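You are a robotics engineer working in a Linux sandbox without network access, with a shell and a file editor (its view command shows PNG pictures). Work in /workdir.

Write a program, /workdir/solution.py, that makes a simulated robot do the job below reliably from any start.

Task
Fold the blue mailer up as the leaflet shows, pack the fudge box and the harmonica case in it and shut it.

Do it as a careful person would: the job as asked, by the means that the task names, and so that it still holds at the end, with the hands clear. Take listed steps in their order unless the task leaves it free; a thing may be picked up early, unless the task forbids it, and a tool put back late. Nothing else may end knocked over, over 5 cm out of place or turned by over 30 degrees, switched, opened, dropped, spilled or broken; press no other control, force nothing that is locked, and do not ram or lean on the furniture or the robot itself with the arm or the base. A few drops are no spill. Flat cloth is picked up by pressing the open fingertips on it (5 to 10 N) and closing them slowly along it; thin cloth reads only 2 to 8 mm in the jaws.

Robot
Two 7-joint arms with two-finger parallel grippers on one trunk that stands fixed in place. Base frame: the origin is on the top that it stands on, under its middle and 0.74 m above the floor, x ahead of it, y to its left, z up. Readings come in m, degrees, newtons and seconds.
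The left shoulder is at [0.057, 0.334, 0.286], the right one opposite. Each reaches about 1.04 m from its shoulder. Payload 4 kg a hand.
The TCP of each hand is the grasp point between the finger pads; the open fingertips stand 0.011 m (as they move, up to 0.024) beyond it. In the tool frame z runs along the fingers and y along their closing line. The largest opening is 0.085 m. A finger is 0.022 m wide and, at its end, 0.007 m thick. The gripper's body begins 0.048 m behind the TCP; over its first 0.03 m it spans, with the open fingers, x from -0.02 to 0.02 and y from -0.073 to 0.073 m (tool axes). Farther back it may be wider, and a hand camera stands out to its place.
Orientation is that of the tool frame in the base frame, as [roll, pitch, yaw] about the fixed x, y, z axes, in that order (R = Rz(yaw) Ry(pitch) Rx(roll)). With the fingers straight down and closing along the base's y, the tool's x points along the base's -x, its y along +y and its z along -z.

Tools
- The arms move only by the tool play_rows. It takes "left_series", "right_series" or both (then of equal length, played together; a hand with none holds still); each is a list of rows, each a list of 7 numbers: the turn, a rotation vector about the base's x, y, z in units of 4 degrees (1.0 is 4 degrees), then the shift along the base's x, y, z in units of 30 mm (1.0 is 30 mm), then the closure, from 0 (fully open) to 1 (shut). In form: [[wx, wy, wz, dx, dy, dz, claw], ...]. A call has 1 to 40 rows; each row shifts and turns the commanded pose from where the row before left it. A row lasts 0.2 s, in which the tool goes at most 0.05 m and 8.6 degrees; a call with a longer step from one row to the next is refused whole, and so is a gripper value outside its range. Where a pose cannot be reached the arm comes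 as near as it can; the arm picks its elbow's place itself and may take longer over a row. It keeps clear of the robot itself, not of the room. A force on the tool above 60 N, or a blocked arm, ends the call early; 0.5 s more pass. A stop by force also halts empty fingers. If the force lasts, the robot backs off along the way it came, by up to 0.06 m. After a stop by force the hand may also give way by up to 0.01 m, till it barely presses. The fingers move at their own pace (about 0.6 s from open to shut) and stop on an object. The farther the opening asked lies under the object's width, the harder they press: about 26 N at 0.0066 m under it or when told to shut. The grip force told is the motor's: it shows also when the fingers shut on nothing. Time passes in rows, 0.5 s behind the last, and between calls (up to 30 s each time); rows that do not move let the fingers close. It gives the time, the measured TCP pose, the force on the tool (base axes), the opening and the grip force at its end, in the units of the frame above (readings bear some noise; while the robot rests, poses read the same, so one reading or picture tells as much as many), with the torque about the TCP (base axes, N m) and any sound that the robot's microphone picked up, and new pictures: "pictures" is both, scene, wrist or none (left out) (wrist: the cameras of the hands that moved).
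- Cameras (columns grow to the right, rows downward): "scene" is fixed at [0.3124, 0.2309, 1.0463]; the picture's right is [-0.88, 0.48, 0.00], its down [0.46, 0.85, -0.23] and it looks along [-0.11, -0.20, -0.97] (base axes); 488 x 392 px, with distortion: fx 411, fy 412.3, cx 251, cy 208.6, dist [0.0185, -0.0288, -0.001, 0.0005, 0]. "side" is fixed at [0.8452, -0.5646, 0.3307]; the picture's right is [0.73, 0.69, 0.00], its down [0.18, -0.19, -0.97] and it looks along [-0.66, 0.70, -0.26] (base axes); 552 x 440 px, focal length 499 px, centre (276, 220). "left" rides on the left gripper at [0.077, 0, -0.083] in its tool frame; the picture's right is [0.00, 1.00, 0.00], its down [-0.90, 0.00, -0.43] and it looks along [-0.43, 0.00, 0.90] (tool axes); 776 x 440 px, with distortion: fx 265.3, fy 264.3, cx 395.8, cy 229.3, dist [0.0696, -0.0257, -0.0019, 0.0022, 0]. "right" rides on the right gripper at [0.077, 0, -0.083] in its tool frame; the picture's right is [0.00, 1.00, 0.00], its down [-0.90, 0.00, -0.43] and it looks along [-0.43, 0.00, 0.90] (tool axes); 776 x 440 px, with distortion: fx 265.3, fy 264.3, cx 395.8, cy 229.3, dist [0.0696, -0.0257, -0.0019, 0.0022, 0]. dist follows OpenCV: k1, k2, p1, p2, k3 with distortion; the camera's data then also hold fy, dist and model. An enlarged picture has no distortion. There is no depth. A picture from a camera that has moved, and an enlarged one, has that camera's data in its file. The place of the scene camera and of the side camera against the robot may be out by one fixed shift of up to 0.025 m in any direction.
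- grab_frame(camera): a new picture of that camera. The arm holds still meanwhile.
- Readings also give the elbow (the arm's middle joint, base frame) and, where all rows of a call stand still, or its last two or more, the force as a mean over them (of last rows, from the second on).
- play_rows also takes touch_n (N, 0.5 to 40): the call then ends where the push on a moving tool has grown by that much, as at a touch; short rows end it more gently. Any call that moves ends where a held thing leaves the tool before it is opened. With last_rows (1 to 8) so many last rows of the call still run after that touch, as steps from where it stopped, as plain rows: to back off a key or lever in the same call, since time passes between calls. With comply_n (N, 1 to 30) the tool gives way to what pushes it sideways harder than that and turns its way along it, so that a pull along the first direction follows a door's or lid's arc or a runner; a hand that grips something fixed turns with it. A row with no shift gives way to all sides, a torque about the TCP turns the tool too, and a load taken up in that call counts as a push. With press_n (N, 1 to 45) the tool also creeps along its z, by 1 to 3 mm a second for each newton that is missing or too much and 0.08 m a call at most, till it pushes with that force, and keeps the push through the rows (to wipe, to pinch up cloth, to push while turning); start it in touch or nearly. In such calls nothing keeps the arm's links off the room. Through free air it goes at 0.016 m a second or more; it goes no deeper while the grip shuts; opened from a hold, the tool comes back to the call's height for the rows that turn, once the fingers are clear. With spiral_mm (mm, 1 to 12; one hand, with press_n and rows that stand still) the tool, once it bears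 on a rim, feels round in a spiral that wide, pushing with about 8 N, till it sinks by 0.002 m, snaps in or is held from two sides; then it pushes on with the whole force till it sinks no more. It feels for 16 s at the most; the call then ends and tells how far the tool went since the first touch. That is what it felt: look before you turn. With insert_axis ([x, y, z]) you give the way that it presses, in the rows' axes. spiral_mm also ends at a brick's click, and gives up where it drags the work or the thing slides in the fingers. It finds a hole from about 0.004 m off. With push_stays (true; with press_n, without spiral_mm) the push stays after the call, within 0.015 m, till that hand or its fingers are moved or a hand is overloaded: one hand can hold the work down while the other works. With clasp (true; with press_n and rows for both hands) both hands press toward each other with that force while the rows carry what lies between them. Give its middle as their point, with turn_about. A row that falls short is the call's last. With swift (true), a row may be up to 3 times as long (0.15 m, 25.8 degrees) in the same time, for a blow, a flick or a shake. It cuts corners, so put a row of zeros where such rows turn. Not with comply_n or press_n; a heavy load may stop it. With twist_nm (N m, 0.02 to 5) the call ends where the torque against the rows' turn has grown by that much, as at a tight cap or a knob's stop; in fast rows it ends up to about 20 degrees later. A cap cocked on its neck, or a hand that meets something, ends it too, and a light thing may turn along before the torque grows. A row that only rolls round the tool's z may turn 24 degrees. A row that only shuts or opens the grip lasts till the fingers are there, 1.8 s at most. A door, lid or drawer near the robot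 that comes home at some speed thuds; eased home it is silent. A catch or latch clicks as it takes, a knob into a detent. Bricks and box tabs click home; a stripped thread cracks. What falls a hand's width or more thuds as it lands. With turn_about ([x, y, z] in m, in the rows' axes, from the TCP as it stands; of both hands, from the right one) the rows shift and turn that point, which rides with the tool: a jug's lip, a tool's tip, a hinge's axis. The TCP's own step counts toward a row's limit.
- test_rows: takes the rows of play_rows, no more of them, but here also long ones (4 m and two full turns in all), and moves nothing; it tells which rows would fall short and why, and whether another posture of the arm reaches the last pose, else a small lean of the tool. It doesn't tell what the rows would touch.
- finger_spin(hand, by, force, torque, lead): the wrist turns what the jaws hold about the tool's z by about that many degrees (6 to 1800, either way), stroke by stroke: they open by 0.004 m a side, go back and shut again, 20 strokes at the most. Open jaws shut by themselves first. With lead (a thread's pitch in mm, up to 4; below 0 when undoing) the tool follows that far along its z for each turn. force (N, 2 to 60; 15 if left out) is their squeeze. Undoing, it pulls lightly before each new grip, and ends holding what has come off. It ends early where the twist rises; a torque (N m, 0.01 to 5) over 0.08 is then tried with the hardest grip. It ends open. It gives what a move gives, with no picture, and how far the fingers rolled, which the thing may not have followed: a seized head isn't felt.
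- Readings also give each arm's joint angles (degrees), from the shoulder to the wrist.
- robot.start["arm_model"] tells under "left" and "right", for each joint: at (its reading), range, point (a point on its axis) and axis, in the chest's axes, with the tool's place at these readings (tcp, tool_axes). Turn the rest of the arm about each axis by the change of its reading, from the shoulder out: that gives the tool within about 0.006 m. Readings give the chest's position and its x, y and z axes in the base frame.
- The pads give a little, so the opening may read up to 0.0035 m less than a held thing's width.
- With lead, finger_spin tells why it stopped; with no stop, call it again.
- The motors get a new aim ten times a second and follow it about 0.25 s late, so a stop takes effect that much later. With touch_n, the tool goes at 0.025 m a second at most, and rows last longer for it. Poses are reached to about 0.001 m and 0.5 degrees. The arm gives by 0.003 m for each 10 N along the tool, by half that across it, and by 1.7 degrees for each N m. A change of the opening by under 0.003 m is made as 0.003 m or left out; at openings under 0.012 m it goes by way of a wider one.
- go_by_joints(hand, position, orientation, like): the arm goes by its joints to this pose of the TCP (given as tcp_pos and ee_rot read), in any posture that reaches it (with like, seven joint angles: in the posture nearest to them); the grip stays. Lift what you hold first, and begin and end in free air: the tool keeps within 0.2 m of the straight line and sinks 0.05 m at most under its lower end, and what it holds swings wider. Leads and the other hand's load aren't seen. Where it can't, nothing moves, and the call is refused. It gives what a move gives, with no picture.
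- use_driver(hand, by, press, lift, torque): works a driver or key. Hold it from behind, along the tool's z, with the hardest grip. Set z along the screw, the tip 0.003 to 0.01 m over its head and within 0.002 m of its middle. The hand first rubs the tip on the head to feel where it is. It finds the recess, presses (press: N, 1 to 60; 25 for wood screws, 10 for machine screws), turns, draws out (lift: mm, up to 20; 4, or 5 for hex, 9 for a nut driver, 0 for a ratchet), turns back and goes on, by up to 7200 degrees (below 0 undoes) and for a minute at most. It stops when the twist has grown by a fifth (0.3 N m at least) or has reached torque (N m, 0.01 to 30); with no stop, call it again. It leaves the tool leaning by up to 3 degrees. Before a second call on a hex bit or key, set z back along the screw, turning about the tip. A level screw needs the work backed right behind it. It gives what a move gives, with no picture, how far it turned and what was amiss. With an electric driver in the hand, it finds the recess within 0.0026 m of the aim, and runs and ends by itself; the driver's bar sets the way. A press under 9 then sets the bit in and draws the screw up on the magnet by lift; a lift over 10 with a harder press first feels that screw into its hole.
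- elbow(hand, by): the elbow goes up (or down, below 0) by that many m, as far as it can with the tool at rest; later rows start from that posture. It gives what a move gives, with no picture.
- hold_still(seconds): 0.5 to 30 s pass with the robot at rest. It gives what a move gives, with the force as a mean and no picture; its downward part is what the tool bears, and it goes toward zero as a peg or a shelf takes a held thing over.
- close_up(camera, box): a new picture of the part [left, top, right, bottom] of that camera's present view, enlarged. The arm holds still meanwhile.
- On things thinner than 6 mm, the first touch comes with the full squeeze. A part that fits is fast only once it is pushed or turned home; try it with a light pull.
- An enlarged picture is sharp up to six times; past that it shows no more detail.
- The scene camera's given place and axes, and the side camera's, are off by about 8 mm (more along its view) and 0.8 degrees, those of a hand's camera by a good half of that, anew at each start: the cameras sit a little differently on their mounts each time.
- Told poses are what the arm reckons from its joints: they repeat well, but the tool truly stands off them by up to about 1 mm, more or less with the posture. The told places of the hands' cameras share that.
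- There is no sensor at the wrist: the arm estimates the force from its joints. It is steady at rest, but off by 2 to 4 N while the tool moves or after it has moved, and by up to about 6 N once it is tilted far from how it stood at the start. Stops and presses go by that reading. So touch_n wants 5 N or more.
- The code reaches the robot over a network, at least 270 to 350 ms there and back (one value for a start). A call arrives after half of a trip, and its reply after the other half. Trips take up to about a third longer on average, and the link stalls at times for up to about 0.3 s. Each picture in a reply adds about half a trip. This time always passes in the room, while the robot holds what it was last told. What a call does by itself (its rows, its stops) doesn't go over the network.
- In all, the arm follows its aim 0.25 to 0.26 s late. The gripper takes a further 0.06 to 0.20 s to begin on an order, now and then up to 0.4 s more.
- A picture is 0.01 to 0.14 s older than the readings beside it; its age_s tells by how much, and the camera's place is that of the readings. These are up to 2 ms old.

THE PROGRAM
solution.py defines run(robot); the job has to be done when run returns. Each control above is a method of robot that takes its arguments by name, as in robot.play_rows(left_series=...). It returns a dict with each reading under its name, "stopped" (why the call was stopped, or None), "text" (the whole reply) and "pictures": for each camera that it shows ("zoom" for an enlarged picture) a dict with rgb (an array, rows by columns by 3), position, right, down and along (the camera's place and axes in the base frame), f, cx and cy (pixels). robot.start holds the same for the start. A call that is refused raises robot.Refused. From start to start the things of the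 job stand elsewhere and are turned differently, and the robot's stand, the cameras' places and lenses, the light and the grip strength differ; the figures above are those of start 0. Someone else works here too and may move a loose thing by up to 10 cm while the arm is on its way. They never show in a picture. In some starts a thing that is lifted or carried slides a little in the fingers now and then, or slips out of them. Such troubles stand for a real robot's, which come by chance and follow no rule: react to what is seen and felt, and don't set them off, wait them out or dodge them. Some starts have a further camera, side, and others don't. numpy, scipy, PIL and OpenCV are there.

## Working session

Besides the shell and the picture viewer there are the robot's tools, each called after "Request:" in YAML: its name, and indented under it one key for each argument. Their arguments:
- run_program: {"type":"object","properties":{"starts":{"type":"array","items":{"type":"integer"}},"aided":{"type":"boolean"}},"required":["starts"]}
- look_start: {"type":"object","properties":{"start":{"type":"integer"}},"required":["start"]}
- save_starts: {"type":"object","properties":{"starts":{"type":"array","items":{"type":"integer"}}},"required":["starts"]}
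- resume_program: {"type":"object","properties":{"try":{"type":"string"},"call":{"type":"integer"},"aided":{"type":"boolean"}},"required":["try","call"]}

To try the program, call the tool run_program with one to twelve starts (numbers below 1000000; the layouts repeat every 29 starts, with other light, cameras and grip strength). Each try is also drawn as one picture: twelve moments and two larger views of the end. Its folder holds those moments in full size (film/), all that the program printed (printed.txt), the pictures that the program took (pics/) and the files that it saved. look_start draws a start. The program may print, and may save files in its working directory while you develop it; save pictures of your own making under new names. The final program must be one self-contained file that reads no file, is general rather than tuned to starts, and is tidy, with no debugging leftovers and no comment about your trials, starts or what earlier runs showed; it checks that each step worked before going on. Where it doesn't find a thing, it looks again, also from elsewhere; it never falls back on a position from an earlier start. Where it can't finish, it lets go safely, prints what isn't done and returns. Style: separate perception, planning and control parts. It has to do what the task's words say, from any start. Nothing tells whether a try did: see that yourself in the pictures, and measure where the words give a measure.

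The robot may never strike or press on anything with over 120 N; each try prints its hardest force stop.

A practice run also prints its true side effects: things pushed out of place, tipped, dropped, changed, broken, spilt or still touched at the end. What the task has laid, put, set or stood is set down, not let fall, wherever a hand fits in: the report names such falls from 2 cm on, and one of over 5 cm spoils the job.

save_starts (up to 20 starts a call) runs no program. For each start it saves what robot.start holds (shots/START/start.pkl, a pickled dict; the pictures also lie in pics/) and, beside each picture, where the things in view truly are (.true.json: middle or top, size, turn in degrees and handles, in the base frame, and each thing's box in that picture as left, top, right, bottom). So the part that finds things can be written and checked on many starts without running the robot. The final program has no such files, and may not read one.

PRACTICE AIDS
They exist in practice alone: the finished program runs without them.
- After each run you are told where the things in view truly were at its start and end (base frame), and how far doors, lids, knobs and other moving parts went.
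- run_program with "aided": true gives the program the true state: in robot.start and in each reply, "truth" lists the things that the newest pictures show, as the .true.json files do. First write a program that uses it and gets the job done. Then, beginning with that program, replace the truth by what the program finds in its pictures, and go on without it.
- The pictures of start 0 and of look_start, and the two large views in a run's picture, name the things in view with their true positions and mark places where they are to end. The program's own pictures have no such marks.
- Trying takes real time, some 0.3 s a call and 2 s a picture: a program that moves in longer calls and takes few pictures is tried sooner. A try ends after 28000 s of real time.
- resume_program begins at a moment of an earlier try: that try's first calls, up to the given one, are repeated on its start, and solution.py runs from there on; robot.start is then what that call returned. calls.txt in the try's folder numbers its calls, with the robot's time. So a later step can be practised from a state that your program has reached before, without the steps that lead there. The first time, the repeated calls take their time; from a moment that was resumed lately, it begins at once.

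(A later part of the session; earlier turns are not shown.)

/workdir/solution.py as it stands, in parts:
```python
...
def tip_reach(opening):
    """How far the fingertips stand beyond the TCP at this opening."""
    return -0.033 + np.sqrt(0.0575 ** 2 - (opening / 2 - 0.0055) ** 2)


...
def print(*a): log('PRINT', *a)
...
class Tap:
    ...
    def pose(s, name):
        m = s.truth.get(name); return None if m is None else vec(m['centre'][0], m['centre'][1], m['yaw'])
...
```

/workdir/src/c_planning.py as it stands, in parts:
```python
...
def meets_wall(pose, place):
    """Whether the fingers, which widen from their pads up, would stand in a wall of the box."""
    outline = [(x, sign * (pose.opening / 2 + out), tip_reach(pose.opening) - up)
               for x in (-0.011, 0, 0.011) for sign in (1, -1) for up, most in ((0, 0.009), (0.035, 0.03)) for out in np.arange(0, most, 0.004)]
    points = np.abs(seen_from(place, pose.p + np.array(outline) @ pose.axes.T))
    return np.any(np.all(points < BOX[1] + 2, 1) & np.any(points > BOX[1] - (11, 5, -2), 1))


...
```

View /workdir/runs/091_start420/film.png

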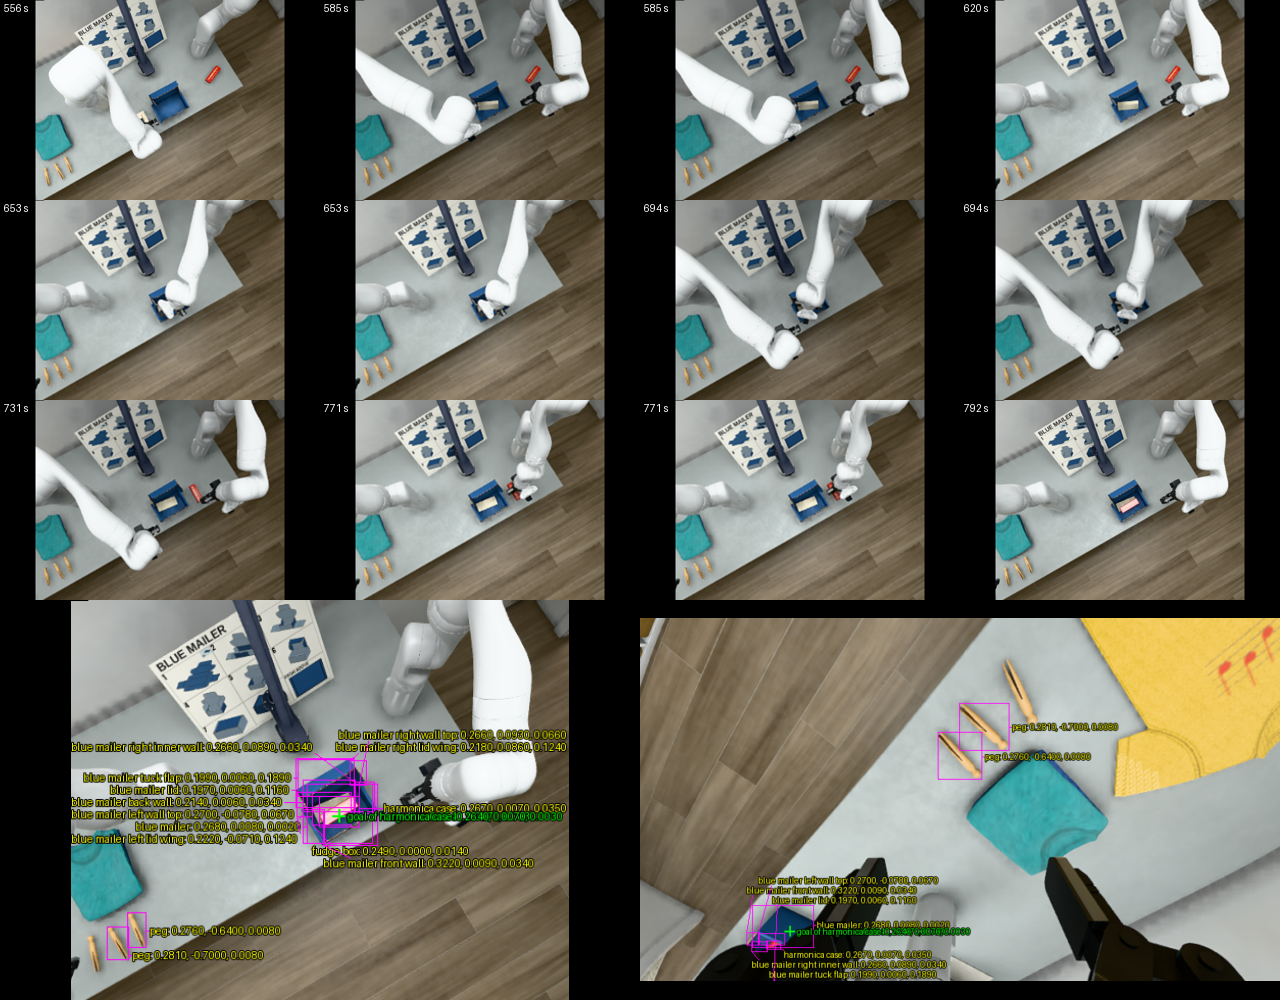

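```bash
cd /workdir && cat src/a_head.py
```

```text
"""Folds the blue mailer, packs the fudge box and the harmonica case in it and shuts it.

Perception fits the known shapes of the blank, the box and the items to the hand cameras' pictures.
Planning turns their places into waypoints, control plays those, and the job strings the steps together.
One hand always holds the mailer while the other one folds; each crease is bent too far, as the card springs back.

Places on the table are (x, y, yaw) in m and degrees. Points of the mailer are in mm in its own frame:
x along the front wall, y from the middle of the base toward the lid, z up.
"""
import itertools
import re
from collections import namedtuple

import cv2
import numpy as np
from scipy.optimize import differential_evolution, least_squares
from scipy.spatial.distance import cdist
from scipy.spatial.transform import Rotation

MM = 0.001


class Trouble(Exception):
    """A step did not work."""


def require(condition, complaint):
    if not condition:
        raise Trouble(complaint)


def vec(*values):
    return np.array(values, float)


def unit(v):
    return np.asarray(v, float) / np.linalg.norm(v)


def sin(degrees):
    return np.sin(np.radians(degrees))


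def cos(degrees):
    return np.cos(np.radians(degrees))


def wrap(degrees):
    return (degrees + 180) % 360 - 180


def bearing(v):
    return np.degrees(np.arctan2(v[1], v[0]))


def compass(degrees):
    return vec(cos(degrees), sin(degrees), 0)


def turn(axis, degrees):
    return Rotation.from_rotvec(unit(axis) * np.radians(degrees)).as_matrix()


def level_grid(xs, ys, z):
    x, y = np.meshgrid(xs, ys, indexing="ij")
    return np.stack([x, y, np.full(x.shape, z)], -1).astype(float)


FRONT, BACK, OUT, IN, UP = vec(0, -1, 0), vec(0, 1, 0), vec(1, 0, 0), vec(-1, 0, 0), vec(0, 0, 1)


def on_table(place, points):
    """Points of a thing (mm, its own frame) in the base frame."""
    return np.asarray(points, float) @ turn(UP, place[2]).T * MM + vec(place[0], place[1], 0)


def seen_from(place, points):
    """Points of the base frame in a thing's own frame (mm)."""
    return (points - vec(place[0], place[1], 0)) @ turn(UP, place[2]) / MM


def is_near(place, other, distance, angle):
    return np.hypot(*(place[:2] - other[:2])) <= distance and abs(wrap(place[2] - other[2])) <= angle


def aligned(place, other):
    """The place of a thing that looks the same after half a turn, with the yaw that is nearest to the other's."""
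    return vec(*place[:2], other[2] + wrap(2 * (place[2] - other[2])) / 2)


# ================================================================================================ the things
# Sizes in mm. `colour` weighs red, green and blue so that the item's top stands out from all around it;
# `hue` is the range by which that top is warmer in colour than the table, where it does not glare.
Item = namedtuple("Item", "name length width height colour hue")
FUDGE = Item("fudge box", 115, 50, 21, (2, 1, -2), (-0.15, 0.38))
HARMONICA = Item("harmonica case", 110, 36, 21, (1, -1, 0), (0.38, 5))
ITEMS = (FUDGE, HARMONICA)


def half_sizes(item):
    return vec(item.length, item.width, item.height) * MM / 2


CARD = 3.0
FRONT_OUTLINE = [(11, -118.5), (85, -118.5), (85, -116), (110, -114), (134, -101), (134, -62), (129, -57)]
FLAP_OUTLINE = [(134, -54.5), (153.3, -54.5), (153.3, -50.5), (160, -50.5), (222.7, -47.5),
                (222.7, 47.5), (160, 50.5), (153.3, 50.5), (153.3, 54.5), (134, 54.5)]
BACK_OUTLINE = [(129, 57), (134, 62), (134, 101), (110, 114), (85, 116), (86, 123), (100, 131), (114, 141), (124, 153),
                (132, 167), (132, 197), (77, 215), (77, 222.5), (71, 222.5), (71, 262), (66, 274), (54, 280), (0, 280)]
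HALF_BLANK = FRONT_OUTLINE + FLAP_OUTLINE + BACK_OUTLINE
BLANK = np.array([(x, y, CARD) for x, y in HALF_BLANK] + [(-x, y, CARD) for x, y in HALF_BLANK[::-1]])
BOX = vec((-88.5, -55.4, 0), (88.5, 55.4, 66.5))    # opposite corners of the folded box
LID_HINGE, LID_DEPTH = vec(55.5, 67), 103


# ================================================================================================ the robot
HANDS = ("left", "right")
OTHER = {"left": "right", "right": "left"}
SIGN = {"left": 1, "right": -1}
SHOULDER = {"left": vec(0.057, 0.334, 0.286), "right": vec(0.057, -0.334, 0.286)}
UPPER_ARM, FOREARM = 0.421, 0.314
LEAST_SPAN, MOST_SPAN = 0.252, 0.715    # from shoulder to wrist
MAX_OPENING = 0.085
STIFFNESS = 3200.0      # N/m along the tool


def tip_reach(opening):
    """How far the fingertips stand beyond the TCP at this opening."""
    return -0.033 + np.sqrt(0.0575 ** 2 - (opening / 2 - 0.0055) ** 2)


def rod(start, end, radius):
    """A rod as a row of balls (x, y, z, radius)."""
    count = int(np.linalg.norm(np.subtract(end, start)) / radius * 1.5) + 2
    return np.column_stack([np.linspace(start, end, count), np.full(count, radius)])


# The arms' columns, and the post of the scene camera between them.
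STAND = np.vstack([rod(SHOULDER[hand] * (1, 1, 0), SHOULDER[hand], 0.048) for hand in HANDS]
                  + [rod((0, 0, 0.03), (0, 0, 0.05), 0.05), rod((0, 0, 0.05), (-0.13, 0, 0.7), 0.028)])


class Pose:
    """A waypoint of one hand: TCP, tool axes, opening, the speed (m/s) on the way to it and a pause (s) at it."""

    def __init__(self, p, axes, opening, speed=0.2, pause=0.0):
        self.p, self.axes, self.opening, self.speed, self.pause = np.asarray(p, float), axes, opening, speed, pause

    def shifted(self, by=0.0, **changes):
        return Pose(**{"p": self.p + by, "axes": self.axes, "opening": self.opening, "speed": self.speed, **changes})

    def at_height(self, z, **changes):
        """The same pose with the lowest corner of the fingertips at height z."""
        along_x, along_y, along_z = self.axes[2]
        lowest = self.p[2] + along_z * tip_reach(self.opening) - abs(along_x) * 0.011 - abs(along_y) * (self.opening / 2 + 0.007)
        return self.shifted(UP * (z - lowest), **changes)

    def wrist(self):
        return self.p - 0.29 * self.axes[:, 2]

    def within_reach(self, hand):
        """The same pose; if the elbow cannot bend that far, leaned away from the shoulder about the fingertips."""
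        span = self.wrist() - SHOULDER[hand]
        lack, axis = max(LEAST_SPAN - np.linalg.norm(span), 0), np.cross(unit(span), self.axes[:, 2])
        lean = Rotation.from_rotvec(axis * lack / 0.31 / max(axis @ axis, 0.25)).as_matrix()
        tips = self.axes[:, 2] * tip_reach(self.opening)
        return self.shifted(tips - lean @ tips, axes=lean @ self.axes, pause=self.pause)

    def elbow(self, hand):
        """Where the elbow is when it points up."""
        span = self.wrist() - SHOULDER[hand]
        length, along = np.linalg.norm(span), unit(span)
        part = min((UPPER_ARM ** 2 - FOREARM ** 2 + length ** 2) / (2 * length), UPPER_ARM)
        return SHOULDER[hand] + along * part + unit(UP - along * along[2]) * np.sqrt(UPPER_ARM ** 2 - part ** 2)

    def swing(self, hand):
        """Where the wrist is, seen from the shoulder. The first joint ends near 180 degrees."""
        return bearing(self.wrist() - SHOULDER[hand])

    def swung(self, hand, angle):
        spin = turn(UP, angle)
        return Pose(SHOULDER[hand] + spin @ (self.p - SHOULDER[hand]), spin @ self.axes, self.opening)

    def roll(self, hand):
        """Where the hand's camera points, seen from the shoulder. The last joint ends near 180 degrees."""
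        return wrap(bearing(self.axes[:, 0]) - self.swing(hand))

    def balls(self):
        """The room that the hand and its wrist take."""
        half, tip = self.opening / 2, tip_reach(self.opening)
        half_hand = [(0, half + 0.004, tip - 0.01, 0.012), (0, half + 0.006, tip - 0.03, 0.014), (0, half + 0.02, -0.035, 0.017),
                     (0, 0.055, -0.08, 0.018), (0.05, 0.025, -0.165, 0.028)]
        balls = np.vstack([half_hand, np.multiply(half_hand, (1, -1, 1, 1)), (0.08, 0, -0.095, 0.025), (0, 0, -0.075, 0.035),
                           rod((0, 0, -0.12), (0, 0, -0.29), 0.048)])
        return np.column_stack([self.p + balls[:, :3] @ self.axes.T, balls[:, 3]])

    def fingers(self):
        """The corners of the solids that hide part of this hand's own picture."""
        half, tip = self.opening / 2, tip_reach(self.opening)
        pad = itertools.product((-0.014, 0.014), (half - 0.003, half + 0.012), (tip + 0.003, tip - 0.04))
        links = [(x, y, z) for x in (-0.023, 0.023)
                 for y, z in ((half - 0.003, tip - 0.033), (half + 0.036, tip - 0.04), (0.076, -0.06), (0, -0.06))]
        return [self.p + (solid * vec(1, sign, 1)) @ self.axes.T for solid in (np.array(list(pad)), np.array(links)) for sign in (1, -1)]
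```

```bash
cd /workdir && cat src/b_perception.py
```

```text
# ================================================================================================ perception
# How far a camera may be off: its shift (m), its turn (rad) and how far blue bleeds over an edge (px).
MOUNT_SPREAD = vec(0.003, 0.003, 0.008, 0.006, 0.006, 0.006, 1.0)
FAINT, PLAIN = 0.14, 0.25    # how much an item stands out where it is just to be seen, and where there is no doubt
Sight = namedtuple("Sight", "place contrast")
UNSEEN = Sight(None, 0)
Lie = namedtuple("Lie", "middle axes vote")    # of an item that need not be level; the columns of `axes` run along its edges
BALL = np.array([unit(v) for v in itertools.product((-1, 0, 1), repeat=3) if any(v)])


def true_shadows(rgb):
    """Undoes the toe of the cameras' tone curve, which makes dark things look more colourful than they are."""
    light = np.where(rgb > 10, ((rgb + 14) / 269) ** 2.4, rgb / 3295)
    toe = np.minimum(light.min(-1, keepdims=True), 0.04)
    return 255 * (light + np.sqrt(toe / 6.25) - toe) ** (1 / 2.2)


def is_blue(rgb):
    red, green, blue = np.moveaxis(rgb + 2, -1, 0)
    return (blue > 1.27 * red) & (blue > 1.1 * green) & (blue > 22)


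def warmth(rgb):
    return np.log((rgb[..., 0] + 5) / (rgb[..., 2] + 5))


def looks_like(item, rgb):
    warm = warmth(rgb)
    return (warm > np.where(rgb[..., 0] > 240, 0.02, 0.07)) & (warm < item.hue[1])


class View:
    """One picture with its camera's model, and with its colours set so that the table is grey.
    `mount` corrects the told place of the camera. Where the `hidden` solids stand in the picture, it reads NaN."""

    def __init__(self, camera, picture, mount, hidden=()):
        self.camera, self.picture, self.mount = camera, picture, mount
        self.position = np.array(picture["position"], float)
        self.axes = np.array([picture["right"], picture["down"], picture["along"]], float)
        self.rgb = true_shadows(cv2.GaussianBlur(np.asarray(picture["rgb"], np.float32), (0, 0), 0.6))
        self.rgb[self.cover(hidden)] = np.nan
        table = self.colours(level_grid(np.arange(0, 0.3, 0.005), np.arange(-0.46, 0.55, 0.005), 0.0))
        table = table[np.isfinite(table[..., 0]) & ~is_blue(table)] + 1
        if len(table) > 50:
            self.rgb /= np.median(table / table[:, 1:2], axis=0)

    def project(self, points, mount=None):
        mount = self.mount if mount is None else mount
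        local = (points - self.position) @ self.axes.T @ Rotation.from_rotvec(mount[3:6]).as_matrix() + mount[:3]
        depth = np.maximum(local[..., 2], 1e-3)
        x, y = local[..., 0] / depth, local[..., 1] / depth
        k1, k2, p1, p2, k3 = self.picture.get("dist", (0, 0, 0, 0, 0))
        square = np.minimum(x * x + y * y, 3.2)
        gain = 1 + k1 * square + k2 * square ** 2 + k3 * square ** 3
        near_x, near_y = np.clip(x, -2, 2), np.clip(y, -2, 2)
        x = x * gain + 2 * p1 * near_x * near_y + p2 * (square + 2 * near_x ** 2)
        y = y * gain + 2 * p2 * near_x * near_y + p1 * (square + 2 * near_y ** 2)
        f = vec(self.picture["f"], self.picture.get("fy", self.picture["f"]))
        return np.stack([x, y], -1) * f + (self.picture["cx"], self.picture["cy"])

    def cover(self, solids):
        """Which pixels the convex solids (arrays of corners) cover."""
        mask = np.zeros(self.rgb.shape[:2], np.uint8)
        for corners in solids:
            if np.min((corners - self.position) @ self.axes[2]) > 0.01:
                cv2.fillConvexPoly(mask, cv2.convexHull(np.round(self.project(corners)).astype(np.int32)), 1)
        return mask > 0

    def pixels(self, uv):
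        """Colours at a two-dimensional array of picture points; NaN where nothing is seen."""
        uv = np.clip(uv, -10, 1e4).astype(np.float32)
        return cv2.remap(self.rgb, uv[..., 0], uv[..., 1], cv2.INTER_LINEAR, borderValue=(np.nan,) * 3)

    def colours(self, points):
        return self.pixels(self.project(points))

    def blue_share(self, points):
        """The share of the lines of sight through these points that end on blue card."""
        colours = self.colours(points)
        return is_blue(colours).sum() / max(np.isfinite(colours[..., 0]).sum(), 1)

    def blue_edges(self, edges, reach):
        """Looks across each expected edge (point, direction, outward direction) for where the blue ends.
        Returns which were found, the picture points and the edges' normals there."""
        points, tangents, outward = edges
        uv = self.project(points)
        along = self.project(points + tangents * MM) - uv
        across = self.project(points + outward * MM) - uv
        normals = np.stack([along[:, 1], -along[:, 0]], -1) / (np.linalg.norm(along, axis=1, keepdims=True) + 1e-9)
        normals *= np.sign(np.sum(normals * across, 1, keepdims=True))
        limit = 1.5 + reach * self.picture["f"] / np.linalg.norm(points - self.position, axis=1)
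        span = int(min(limit.max(), 90)) + 5
        offsets = np.arange(-span, span + 1)
        colours = self.pixels(uv[:, None] + offsets[:, None] * normals[:, None])
        blue, level = is_blue(colours), np.maximum(colours[..., 2] - colours[..., 0], 0)
        fall = level[:, 2:-4] - level[:, 4:-2]
        fits = blue[:, :-6] & ~blue[:, 6:] & np.isfinite(level[:, 6:] + fall) & (np.abs(offsets[3:-3]) <= limit[:, None])
        score = np.where(fits, fall, 0)
        best = np.clip(score.argmax(1), 1, score.shape[1] - 2)
        before, peak, after = (np.nan_to_num(fall[np.arange(len(uv)), best + k]) for k in (-1, 0, 1))
        shift = np.clip(0.5 * (after - before) / np.maximum(2 * peak - before - after, 1e-3), -0.5, 0.5)
        return score.max(1) > 6, uv + (offsets[3:-3][best] + shift)[:, None] * normals, normals


def edge_samples(lines, spacing=5.0):
    """Points along straight edges (start, end, outward direction; mm), with each edge's two directions."""
    rows = []
    for start, end, outward in lines:
        length = np.linalg.norm(end - start)
        for distance in np.arange(3 + (length - 6) % spacing / 2, length - 2.99, spacing):
            rows.append((start + (end - start) * distance / length, (end - start) / length, outward))
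    return np.moveaxis(np.array(rows), 1, 0)


def flat_edges(outline, signs=(1, -1)):
    """The edges of card that lies flat. The outline runs counter-clockwise for x > 0; sign -1 mirrors it."""
    return edge_samples([(vec(s * x0, y0, CARD), vec(s * x1, y1, CARD), unit((s * (y1 - y0), x0 - x1, 0)))
                         for (x0, y0), (x1, y1) in zip(outline, outline[1:]) for s in signs])


def box_edges(view, place):
    """The edges of the folded box at which its blue ends for a camera that looks at it from the front.
    Shadow takes a little off the walls' feet, and the pale cut edge a little off the front wall's rim."""
    (_, front, _), (side, back, top) = BOX
    eye = seen_from(place, view.position)
    lines = [(vec(-side, y, z), vec(side, y, z), outward) for y, z, outward in ((front + 3, 0, FRONT), (front, top - 5.7, UP))]
    for sign in (1, -1):
        x, z = (side - 2, 0) if sign * eye[0] > side else (side + 1.7, top)
        lines.append((vec(sign * x, front, z), vec(sign * x, back, z), sign * OUT))
    return edge_samples(lines, 4)


def search_near(sights, place, reach):
    """The place within reach at which most edges have blue inside them and none outside; `sights` pairs views with edges."""
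    shifts = level_grid(*[np.arange(-reach, reach + MM, 0.004)] * 2, 0).reshape(-1, 1, 3)
    best = (-1, place)
    for yaw in place[2] + 3 * np.arange(-int(reach / 0.008), int(reach / 0.008) + 1):
        score = 0
        for view, (points, _, outward) in sights:
            inside, outside = (view.colours(on_table((*place[:2], yaw), (points + gap * outward)[::2]) + shifts) for gap in (-4, 4))
            score = score + (is_blue(inside) & ~is_blue(outside) & np.isfinite(outside[..., 0])).sum(1)
        if score.max() > best[0]:
            best = (score.max(), vec(*place[:2], yaw) + shifts[score.argmax(), 0])
    return best[1]


def fit_place(sights, place, reach, calibrate=False):
    """Moves the mailer till its edges lie on those in the pictures.
    With `calibrate` the cameras' mounts are fitted too. Returns the place and the share of the edges that agree."""
    mounts = {view.camera: view.mount for view, _ in sights} if calibrate else {}
    state = np.concatenate([place, *mounts.values()])
    prior = np.concatenate([place, np.zeros(len(state) - 3)])
    spread = np.concatenate([vec(0.05, 0.05, 20)] + [MOUNT_SPREAD] * len(mounts))

    def placed(edges, place):
        return on_table(place, edges[0]), *(edges[1:] @ turn(UP, place[2]).T)

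    def misfits(state, found):
        tried, parts = dict(zip(mounts, state[3:].reshape(-1, len(MOUNT_SPREAD)))), []
        for (view, edges), (seen, uv, normals) in zip(sights, found):
            mount = tried.get(view.camera, view.mount)
            parts.append(np.sum((view.project(on_table(state, edges[0][seen]), mount) - uv[seen]) * normals[seen], 1) + mount[6])
        return np.concatenate(parts)

    for reach in np.geomspace(reach, 0.002, 5):
        found = [view.blue_edges(placed(edges, state), reach) for view, edges in sights]
        if sum(seen.sum() for seen, _, _ in found) < 12:
            return state[:3], 0.0
        state = least_squares(lambda s: np.concatenate([misfits(s, found), (s - prior) / spread]), state,
                              loss="cauchy", f_scale=max(0.7, 200 * reach), x_scale=spread).x
        for mount, fitted in zip(mounts.values(), state[3:].reshape(-1, len(MOUNT_SPREAD))):
            mount[:] = fitted
    in_view = sum(np.isfinite(view.colours(on_table(state, edges[:1]))[..., 0]).sum() for view, edges in sights)
    return state[:3], float(np.sum(np.abs(misfits(state, found)) < 1.5) / max(in_view, 30))


def search_blank(views, step=0.005):
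    """The rough place of the flat blank: where its shape covers most blue and has least blue around it."""
    xs, ys = np.arange(-0.25, 0.7, step), np.arange(-0.7, 0.7, step)
    colours = np.array([view.colours(level_grid(xs, ys, CARD * MM)) for view in views])
    evidence = np.where(is_blue(colours).any(0), 1.0, np.where(np.isfinite(colours[..., 0]).any(0), -0.6, 0))
    half = int(0.31 / step)
    evidence = np.pad(evidence.astype(np.float32), half)
    best = (-np.inf, None)
    for yaw in range(-180, 180, 3):
        corners = np.round((on_table((0, 0, yaw), BLANK)[:, 1::-1] / step + half) * 8).astype(np.int32)
        inside = cv2.fillPoly(np.zeros((2 * half + 1,) * 2, np.float32), [corners], 1, shift=3)
        score = cv2.matchTemplate(evidence, 2 * inside - cv2.dilate(inside, np.ones((7, 7))), cv2.TM_CCORR)
        i, j = np.unravel_index(score.argmax(), score.shape)
        if score[i, j] > best[0]:
            best = (score[i, j], vec(xs[i], ys[j], yaw))
    return best[1]


def table_edge(views):
    """How far ahead the table ends: where its hue gives way to that of the floor."""
    xs = np.arange(0.12, 0.6, 0.001)
    colours = np.concatenate([view.colours(level_grid(xs, np.arange(-0.4, 0.4, 0.004), 0.0)) for view in views], axis=1)
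    colours[is_blue(colours)] = np.nan
    hue = np.ma.median(np.ma.masked_invalid(warmth(colours)), axis=1).filled(np.nan)
    rise = np.nan_to_num(hue[8:] - hue[:-8])
    first = np.flatnonzero(rise > 0.15)
    if not len(first):
        return xs[-1]
    near = slice(first[0], first[0] + 12)
    return float(np.average(xs[4:-4][near], weights=np.maximum(rise[near], 0)))


def search_top(view, item, centre, reach, yaws, step, flank=(0, 0, 0)):
    """The best rectangle of the item's size and colour at its height, within `reach` (x, y) of the centre.
    The item's own sides show beside it as far as `flank`. Returns its place and how much it stands out."""
    length, width = round(item.length * MM / step), round(item.width * MM / step)
    band, count = max(2, round(0.003 / step)), int(np.hypot(*reach) / step)
    margin = band + round(np.linalg.norm(flank) / step)
    us = (np.arange(-count - margin, count + margin + length) - (length - 1) / 2) * step
    vs = (np.arange(-count - margin, count + margin + width) - (width - 1) / 2) * step
    shifts = level_grid(*[np.arange(-count, count + 1) * step] * 2, 0.0)
    best = (vec(*centre, 0), -np.inf)
    for yaw in yaws:
        axes = turn(UP, yaw)
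        colours = view.colours(level_grid(us, vs, 0.0) @ axes.T + vec(*centre, item.height * MM))
        seen = np.isfinite(colours[..., 0])
        layers = (colours @ vec(*item.colour), colours.mean(-1), looks_like(item, colours), seen)
        sums = [cv2.integral(np.where(seen, layer, 0).astype(float)) for layer in layers]

        def means(u, v, long, wide):
            u0, u1, v0, v1 = (slice(margin + k, margin + k + 2 * count + 1) for k in (u, u + long, v, v + wide))
            *totals, area = (s[u1, v1] - s[u0, v1] - s[u1, v0] + s[u0, v0] for s in sums)
            return np.where(area > 0.4 * long * wide, totals / np.maximum(area, 1), np.nan)

        def borders(gap, du=0, dv=0):
            return np.array([means(min(du, 0) - gap, 0, band, width)[0], means(max(du, 0) + gap + length - band, 0, band, width)[0],
                             means(0, min(dv, 0) - gap, length, band)[0], means(0, max(dv, 0) + gap + width - band, length, band)[0]])

        tint, light, alike = means(0, 0, length, width)
        du, dv, _ = np.round(flank @ axes / step).astype(int)
        steps = ((borders(0) + tint) / 2 - (borders(band) + borders(band, du, dv)) / 2) / (light + 25)
        steps[:2] = np.where(np.isnan(steps[:2]), 0.85 * np.minimum(steps[1::-1], steps[2:].min(0)), steps[:2])    # one end may be hidden
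        steps = np.nan_to_num(steps, nan=-1.0)
        offsets = (shifts @ axes.T)[..., :2]
        allowed = (alike > 0.6) & np.all(np.abs(offsets) <= reach, -1)
        score = np.where(allowed, (steps.min(0) + 0.5 * np.minimum(steps, 0.6).mean(0)) / 1.5, -1)
        i, j = np.unravel_index(score.argmax(), score.shape)
        if score[i, j] > best[1]:
            best = (vec(*(centre + offsets[i, j]), yaw), score[i, j])
    return best


def match_item(view, item, centre, reach):
    """The place at which the item most likely lies flat on the table, and how much it stands out there."""
    rough, _ = search_top(view, item, centre, reach, range(0, 180, 6), 0.003)
    flank = (view.position - rough) * (1, 1, 0) * item.height * MM / view.position[2]
    return Sight(*search_top(view, item, rough[:2], (0.012, 0.012), rough[2] + np.arange(-8, 8.1, 1), 0.001, flank))


def plainer(sight, other):
    return other if other.contrast > sight.contrast else sight


def item_votes(rgb, item):
    """How much each colour speaks for the item. Its shaded faces are dark; blue may only be the box hiding it."""
    own = looks_like(item, rgb) & (warmth(rgb) > item.hue[0])
    return np.select([np.isnan(rgb[..., 0]), is_blue(rgb), own, rgb.mean(-1) < 70], [0, -0.3, 1, 0.5], -1)


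def item_skin(item):
    """Points all over the item's faces, and for each the outward normal of its face, as long as its share of the area."""
    half, skin, normals = half_sizes(item), [], []
    for axis, sign in itertools.product(range(3), (1, -1)):
        face = list(itertools.product(*([sign] if k == axis else np.linspace(-0.96, 0.96, n) for k, n in enumerate((10, 6, 4)))))
        skin += face
        normals += [sign * np.eye(3)[axis] / half[axis] / len(face)] * len(face)
    return skin * half, np.array(normals)


def find_lie(views, item, place, edge):
    """How the item lies in, on or near the box: so that its outline covers the most votes in all views.
    The floor beyond the table's edge is too like the items to count."""
    skin, normals = item_skin(item)

    def placed(guesses):
        return on_table(place, guesses[:3].T), Rotation.from_euler("xyz", guesses[3:].T + (0, 0, place[2]), degrees=True)

    def rate(guesses):
        middles, turns = placed(guesses)
        points, facing = middles[..., None, :] + skin @ turns.inv().as_matrix(), normals @ turns.inv().as_matrix()
        score, total = 0, 1e-9
        for view in views:
            sight = view.position - points
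            area = np.maximum(np.sum(facing * sight, -1), 0) / np.sum(sight * sight, -1) ** 1.5
            area *= (points - sight * points[..., 2:] / sight[..., 2:])[..., 0] < edge - 0.005
            score, total = score + np.sum(area * item_votes(view.colours(points), item), 1), total + np.sum(area, 1)
        return score, total

    bounds = [(-250, 250), (-130, 110), (8, 95), (-45, 135), (-90, 90), (-135, 135)]
    best = differential_evolution(lambda guesses: -rate(guesses)[0], bounds, strategy="currenttobest1bin", popsize=40, maxiter=80, tol=0,
                                  mutation=(0.4, 0.9), recombination=0.9, vectorized=True, updating="deferred", polish=False, seed=0).x
    middle, turned = placed(best)
    return Lie(middle, turned.as_matrix(), np.divide(*rate(best[:, None]))[0])


def share_inside(view, item, place):
    """How much of the item's top is seen through the opening of the box."""
    step = 2
    colours = view.colours(on_table(place, level_grid(np.arange(-72, 73, step), np.arange(-46, 47, step), BOX[1, 2])))
    least, most = item.hue
    return np.sum((warmth(colours) > least) & (warmth(colours) < most)) * step ** 2 / (0.75 * item.length * item.width)


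def stray_blue(view, place):
    """How much blue card is seen around the folded box, as a share of the box's own area in the picture."""
    def cover(margin):
        return view.cover([on_table(place, list(itertools.product(*(BOX + margin * vec((-1, -1, 0), (1, 1, 1))).T)))])

    return (is_blue(view.rgb) & cover(50) & ~cover(6)).sum() / max(cover(0).sum(), 1)


class Eyes:
    """Takes pictures and marks the robot's own parts in them."""

    def __init__(self, robot, hands):
        self.robot, self.hands = robot, hands
        self.mounts = {camera: np.zeros_like(MOUNT_SPREAD) for camera in HANDS + ("scene",)}

    def view(self, camera):
        picture = self.robot.grab_frame(camera=camera)["pictures"][camera]
        balls, hidden = [STAND], []
        for hand in HANDS:
            pose, elbow = self.hands.measured(hand), self.hands.elbow(hand)
            balls += [rod(SHOULDER[hand], elbow, 0.05), rod(elbow, pose.wrist(), 0.05)]
            if hand == camera:
                hidden += pose.fingers()
            else:
                balls.append(pose.balls() + vec(0, 0, 0, 0.005))
        hidden += [ball[:3] + BALL * ball[3] for ball in np.vstack(balls)]
        return View(camera, picture, self.mounts[camera], hidden)
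```

```bash
cd /workdir && cat src/[a-e]*.py > solution.py && python3 -m py_compile solution.py && (python3 -m pyflakes solution.py || true) && awk 'length>140{print FILENAME": "FNR": "length}' solution.py; python3 - <<'E'
import ast,re,collections
src=open('/workdir/solution.py').read()
t=ast.parse(src)
names=collections.Counter(re.findall(r'[A-Za-z_][A-Za-z_0-9]*',src))
for n in ast.walk(t):
    if isinstance(n,(ast.FunctionDef,ast.ClassDef)) and names[n.name]<2: print('unused',n.name)
for n in t.body:
    if isinstance(n,ast.Assign):
        for x in ast.walk(n.targets[0]):
            if isinstance(x,ast.Name) and names[x.id]<2: print('unused',x.id)
import builtins,dis,types
code=compile(src,'s','exec'); G={}; exec(code,G)
def walk(c):
    for i in dis.get_instructions(c):
        if i.opname=='LOAD_GLOBAL' and i.argval not in G and not hasattr(builtins,i.argval): print('undefined',i.argval,c.co_name)
    for k in c.co_consts:
        if isinstance(k,types.CodeType): walk(k)
walk(code)
attrs=set(re.findall(r'self\.([a-z_]+)\(',src)); defs={n.name for n in ast.walk(t) if isinstance(n,ast.FunctionDef)}
print('self calls undefined',attrs-defs)
E
cp solution.py old/solution_092.py; cp -r src old/src_092
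```

```text
solution.py: 1110: 144
self calls undefined set()
python3.13: No module named pyflakes
```

```bash
cd /workdir && python3 - <<'E'
p='src/c_planning.py'; s=open(p).read()
old='''    outline = [(x, sign * (pose.opening / 2 + out), tip_reach(pose.opening) - up)
               for x in (-0.011, 0, 0.011) for sign in (1, -1) for up, most in ((0, 0.009), (0.035, 0.03)) for out in np.arange(0, most, 0.004)]
'''
new='''    outline = [(x, sign * (pose.opening / 2 + out), tip_reach(pose.opening) - up) for x in (-0.011, 0, 0.011) for sign in (1, -1)
               for up, most in ((0, 0.009), (0.035, 0.03)) for out in np.arange(0, most, 0.004)]
'''
assert old in s
open(p,'w').write(s.replace(old,new))
E
cat src/[a-e]*.py > solution.py && python3 -m py_compile solution.py && cp solution.py old/solution_092.py && rm -rf old/src_092 && cp -r src old/src_092; python3 -c "
for s in list(range(422,427))+list(range(428,434))+[485]: print(s, s%29, end=' | ')"
```

```text
422 16 | 423 17 | 424 18 | 425 19 | 426 20 | 428 22 | 429 23 | 430 24 | 431 25 | 432 26 | 433 27 | 485 21 | 
```

Request:
run_program:
  starts: [422,423,424,425,426,428,429,430,431,432,433,485]

```text
start 422: the program ran to its end; ended at 843 s after 269 calls; force stops 0; side effects: none; picture: runs/092_start422/film.png
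truly, at the start (base frame, m): blue mailer middle [0.155, 0.077, 0.002], turned 102.0 degrees; fudge box middle [0.198, -0.3, 0.011], turned -93.0 degrees; blue mailer inside top [0.151, 0.077, 0.003], turned 102.0 degrees; harmonica case middle [0.219, 0.339, 0.011], turned -155.0 degrees; blue mailer left front ear middle [0.261, -0.011, 0.002], turned to -0.0 degrees (shut 90.0, open 0.0); blue mailer left inner wall middle [0.195, -0.11, 0.002], turned to 0.0 degrees (shut 90.0, open 0.0); blue mailer left wall top middle [0.188, -0.076, 0.002], turned to 0.0 degrees (shut 90.0, open 0.0); blue mailer front wall middle [0.239, 0.095, 0.002], turned to 0.0 degrees (shut 90.0, open 0.0); blue mailer left outer wall middle [0.18, -0.041, 0.002], turned to -0.0 degrees (shut 90.0, open 0.0)
truly, at the end (base frame, m): blue mailer middle [0.261, 0.012, 0.002], turned 90.0 degrees; fudge box middle [0.265, 0.015, 0.014], turned 92.0 degrees; blue mailer inside top [0.257, 0.011, 0.003], turned 90.0 degrees; harmonica case middle [0.261, 0.012, 0.035], turned 91.0 degrees; blue mailer left wall top middle [0.262, -0.074, 0.067], turned to 88.2 degrees (shut 90.0, open 0.0); blue mailer right wall top middle [0.26, 0.097, 0.067], turned to 89.2 degrees (shut 90.0, open 0.0); blue mailer left front ear middle [0.292, -0.073, 0.033], turned to 89.5 degrees (shut 90.0, open 0.0); blue mailer right front ear middle [0.291, 0.097, 0.033], turned to 89.5 degrees (shut 90.0, open 0.0); blue mailer left outer wall middle [0.262, -0.077, 0.034], turned to 89.6 degrees (shut 90.0, open 0.0); blue mailer right outer wall middle [0.26, 0.1, 0.034], turned to 89.6 degrees (shut 90.0, open 0.0); blue mailer left lid wing middle [0.26, -0.061, 0.041], turned to 99.8 degrees (shut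 90.0, open 0.0); blue mailer left inner wall middle [0.262, -0.07, 0.035], turned to 91.1 degrees (shut 90.0, open 0.0); blue mailer right lid wing middle [0.259, 0.084, 0.041], turned to 99.6 degrees (shut 90.0, open 0.0); blue mailer right inner wall middle [0.26, 0.093, 0.035], turned to 90.1 degrees (shut 90.0, open 0.0); blue mailer left back ear middle [0.232, -0.074, 0.032], turned to 89.5 degrees (shut 90.0, open 0.0); blue mailer right back ear middle [0.231, 0.096, 0.032], turned to 89.5 degrees (shut 90.0, open 0.0)
truly, parts that move: blue mailer left front ear turns from 90 (shut) to 0 (open) degrees: -0 at the start, -18.5 to 120.8 on the way, 89.5 at the end; blue mailer left inner wall turns from 90 (shut) to 0 (open) degrees: 0 at the start, 0 to 138.7 on the way, 91.1 at the end; blue mailer left wall top turns from 90 (shut) to 0 (open) degrees: 0 at the start, -0.5 to 91.4 on the way, 88.2 at the end; blue mailer front wall turns from 90 (shut) to 0 (open) degrees: 0 at the start, -6.7 to 143.7 on the way, 89.3 at the end; blue mailer left outer wall turns from 90 (shut) to 0 (open) degrees: -0 at the start, -0.6 to 90.4 on the way, 89.6 at the end; blue mailer left back ear turns from 90 (shut) to 0 (open) degrees: 0 at the start, -16.2 to 133 on the way, 89.5 at the end; blue mailer left lid wing turns from 90 (shut) to 0 (open) degrees: 0 at the start, 0 to 172 on the way, 99.8 at the end; blue mailer right front ear turns from 90 (shut) to 0 (open) degrees: -0 at the start, -18.5 to 118.9 on the way, 89.5 at the end
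Trouble in packing the fudge box: the fudge box is not between the fingers

start 423: the program ran to its end; ended at 788 s after 236 calls; force stops 0; side effects: none; picture: runs/092_start423/film.png
truly, at the start (base frame, m): blue mailer middle [0.214, -0.032, 0.002], turned 101.0 degrees; fudge box middle [0.225, -0.379, 0.011], turned -129.0 degrees; blue mailer inside top [0.21, -0.033, 0.003], turned 101.0 degrees; harmonica case middle [0.254, 0.284, 0.011], turned -138.0 degrees; blue mailer right front ear middle [0.277, 0.091, 0.002], turned to -0.0 degrees (shut 90.0, open 0.0); blue mailer front wall middle [0.299, -0.016, 0.002], turned to 0.0 degrees (shut 90.0, open 0.0); blue mailer right outer wall middle [0.191, 0.087, 0.002], turned to -0.0 degrees (shut 90.0, open 0.0); blue mailer right wall top middle [0.184, 0.122, 0.002], turned to 0.0 degrees (shut 90.0, open 0.0); blue mailer left front ear middle [0.318, -0.123, 0.002], turned to -0.0 degrees (shut 90.0, open 0.0); blue mailer right inner wall middle [0.178, 0.156, 0.002], turned to 0.0 degrees (shut 90.0, open 0.0); blue mailer left inner wall middle [0.251, -0.221, 0.002], turned to 0.0 degrees (shut 90.0, open 0.0); blue mailer left wall top middle [0.244, -0.186, 0.002], turned to 0.0 degrees (shut 90.0, open 0.0); blue mailer left outer wall middle [0.237, -0.151, 0.002], turned to -0.0 degrees (shut 90.0, open 0.0)
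truly, at the end (base frame, m): blue mailer middle [0.264, 0.011, 0.002], turned 89.0 degrees; fudge box middle [0.27, 0.011, 0.014], turned -91.0 degrees; blue mailer inside top [0.26, 0.011, 0.003], turned 89.0 degrees; harmonica case middle [0.263, 0.013, 0.035], turned 89.0 degrees; blue mailer left wall top middle [0.263, -0.074, 0.067], turned to 87.9 degrees (shut 90.0, open 0.0); blue mailer right wall top middle [0.265, 0.096, 0.067], turned to 90.6 degrees (shut 90.0, open 0.0); blue mailer left front ear middle [0.293, -0.074, 0.033], turned to 89.5 degrees (shut 90.0, open 0.0); blue mailer right front ear middle [0.296, 0.096, 0.033], turned to 89.5 degrees (shut 90.0, open 0.0); blue mailer left outer wall middle [0.263, -0.077, 0.034], turned to 89.6 degrees (shut 90.0, open 0.0); blue mailer right outer wall middle [0.265, 0.1, 0.034], turned to 89.6 degrees (shut 90.0, open 0.0); blue mailer left lid wing middle [0.262, -0.062, 0.042], turned to 99.8 degrees (shut 90.0, open 0.0); blue mailer right lid wing middle [0.264, 0.084, 0.042], turned to 99.9 degrees (shut 90.0, open 0.0); blue mailer left inner wall middle [0.263, -0.07, 0.035], turned to 91.4 degrees (shut 90.0, open 0.0); blue mailer right inner wall middle [0.265, 0.093, 0.035], turned to 88.8 degrees (shut 90.0, open 0.0); blue mailer left back ear middle [0.233, -0.073, 0.032], turned to 89.5 degrees (shut 90.0, open 0.0); blue mailer right back ear middle [0.236, 0.097, 0.032], turned to 89.5 degrees (shut 90.0, open 0.0)
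truly, parts that move: blue mailer right front ear turns from 90 (shut) to 0 (open) degrees: -0 at the start, -18.8 to 121.1 on the way, 89.5 at the end; blue mailer front wall turns from 90 (shut) to 0 (open) degrees: 0 at the start, -6.2 to 143.9 on the way, 89.4 at the end; blue mailer right outer wall turns from 90 (shut) to 0 (open) degrees: -0 at the start, -0.1 to 90.5 on the way, 89.6 at the end; blue mailer right wall top turns from 90 (shut) to 0 (open) degrees: 0 at the start, 0 to 93.8 on the way, 90.6 at the end; blue mailer left front ear turns from 90 (shut) to 0 (open) degrees: -0 at the start, -18.8 to 121.5 on the way, 89.5 at the end; blue mailer right inner wall turns from 90 (shut) to 0 (open) degrees: 0 at the start, -0.1 to 139 on the way, 88.8 at the end; blue mailer left inner wall turns from 90 (shut) to 0 (open) degrees: 0 at the start, 0 to 126.5 on the way, 91.4 at the end; blue mailer left wall top turns from 90 (shut) to 0 (open) degrees: 0 at the start, -0.5 to 91.1 on the way, 87.9 at the end
Trouble in laying the blank ready: the harmonica case is not between the fingers

start 424: the program ran to its end; ended at 778 s after 236 calls; force stops 0; side effects: none; picture: runs/092_start424/film.png
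truly, at the start (base frame, m): blue mailer middle [0.207, 0.123, 0.002], turned 93.0 degrees; fudge box middle [0.04, -0.151, 0.011], turned -2.0 degrees; blue mailer inside top [0.203, 0.123, 0.003], turned 93.0 degrees; harmonica case middle [0.22, 0.429, 0.011], turned 171.0 degrees; blue mailer left front ear middle [0.297, 0.018, 0.002], turned to -0.0 degrees (shut 90.0, open 0.0); blue mailer front wall middle [0.293, 0.127, 0.002], turned to 0.0 degrees (shut 90.0, open 0.0); blue mailer left outer wall middle [0.212, 0.002, 0.002], turned to -0.0 degrees (shut 90.0, open 0.0); blue mailer left wall top middle [0.214, -0.034, 0.002], turned to 0.0 degrees (shut 90.0, open 0.0); blue mailer left inner wall middle [0.215, -0.069, 0.002], turned to 0.0 degrees (shut 90.0, open 0.0); blue mailer right front ear middle [0.287, 0.235, 0.002], turned to -0.0 degrees (shut 90.0, open 0.0); blue mailer left back ear middle [0.127, 0.01, 0.002], turned to 0.0 degrees (shut 90.0, open 0.0); blue mailer back wall middle [0.12, 0.119, 0.002], turned to -0.0 degrees (shut 90.0, open 0.0); blue mailer right outer wall middle [0.202, 0.244, 0.002], turned to -0.0 degrees (shut 90.0, open 0.0); blue mailer right inner wall middle [0.199, 0.315, 0.002], turned to 0.0 degrees (shut 90.0, open 0.0); blue mailer right wall top middle [0.2, 0.28, 0.002], turned to 0.0 degrees (shut 90.0, open 0.0)
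truly, at the end (base frame, m): blue mailer middle [0.265, 0.007, 0.002], turned 88.0 degrees; fudge box middle [0.267, 0.006, 0.014], turned 87.0 degrees; blue mailer inside top [0.261, 0.007, 0.003], turned 88.0 degrees; harmonica case middle [0.266, 0.008, 0.035], turned 88.0 degrees; blue mailer left wall top middle [0.261, -0.078, 0.067], turned to 90.0 degrees (shut 90.0, open 0.0); blue mailer right wall top middle [0.268, 0.092, 0.066], turned to 91.7 degrees (shut 90.0, open 0.0); blue mailer left front ear middle [0.292, -0.079, 0.033], turned to 89.5 degrees (shut 90.0, open 0.0); blue mailer right front ear middle [0.298, 0.091, 0.033], turned to 89.5 degrees (shut 90.0, open 0.0); blue mailer left outer wall middle [0.261, -0.081, 0.034], turned to 89.6 degrees (shut 90.0, open 0.0); blue mailer right outer wall middle [0.268, 0.096, 0.034], turned to 89.6 degrees (shut 90.0, open 0.0); blue mailer left lid wing middle [0.26, -0.066, 0.041], turned to 99.8 degrees (shut 90.0, open 0.0); blue mailer left inner wall middle [0.262, -0.074, 0.035], turned to 89.4 degrees (shut 90.0, open 0.0); blue mailer right lid wing middle [0.266, 0.08, 0.041], turned to 99.8 degrees (shut 90.0, open 0.0); blue mailer right inner wall middle [0.268, 0.088, 0.034], turned to 87.7 degrees (shut 90.0, open 0.0); blue mailer left back ear middle [0.232, -0.077, 0.032], turned to 89.5 degrees (shut 90.0, open 0.0); blue mailer right back ear middle [0.238, 0.093, 0.032], turned to 89.5 degrees (shut 90.0, open 0.0)
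truly, parts that move: blue mailer left front ear turns from 90 (shut) to 0 (open) degrees: -0 at the start, -13 to 120.7 on the way, 89.5 at the end; blue mailer front wall turns from 90 (shut) to 0 (open) degrees: 0 at the start, -7.4 to 141.7 on the way, 89.3 at the end; blue mailer left outer wall turns from 90 (shut) to 0 (open) degrees: -0 at the start, -0.2 to 90.4 on the way, 89.6 at the end; blue mailer left wall top turns from 90 (shut) to 0 (open) degrees: 0 at the start, -0.5 to 93.3 on the way, 90 at the end; blue mailer left inner wall turns from 90 (shut) to 0 (open) degrees: 0 at the start, 0 to 139.2 on the way, 89.4 at the end; blue mailer right front ear turns from 90 (shut) to 0 (open) degrees: -0 at the start, -13 to 121.1 on the way, 89.5 at the end; blue mailer left back ear turns from 90 (shut) to 0 (open) degrees: 0 at the start, -16.1 to 131.3 on the way, 89.5 at the end; blue mailer back wall turns from 90 (shut) to 0 (open) degrees: -0 at the start, -0.1 to 143.7 on the way, 91.1 at the end
Trouble in laying the blank ready: the fudge box is not between the fingers

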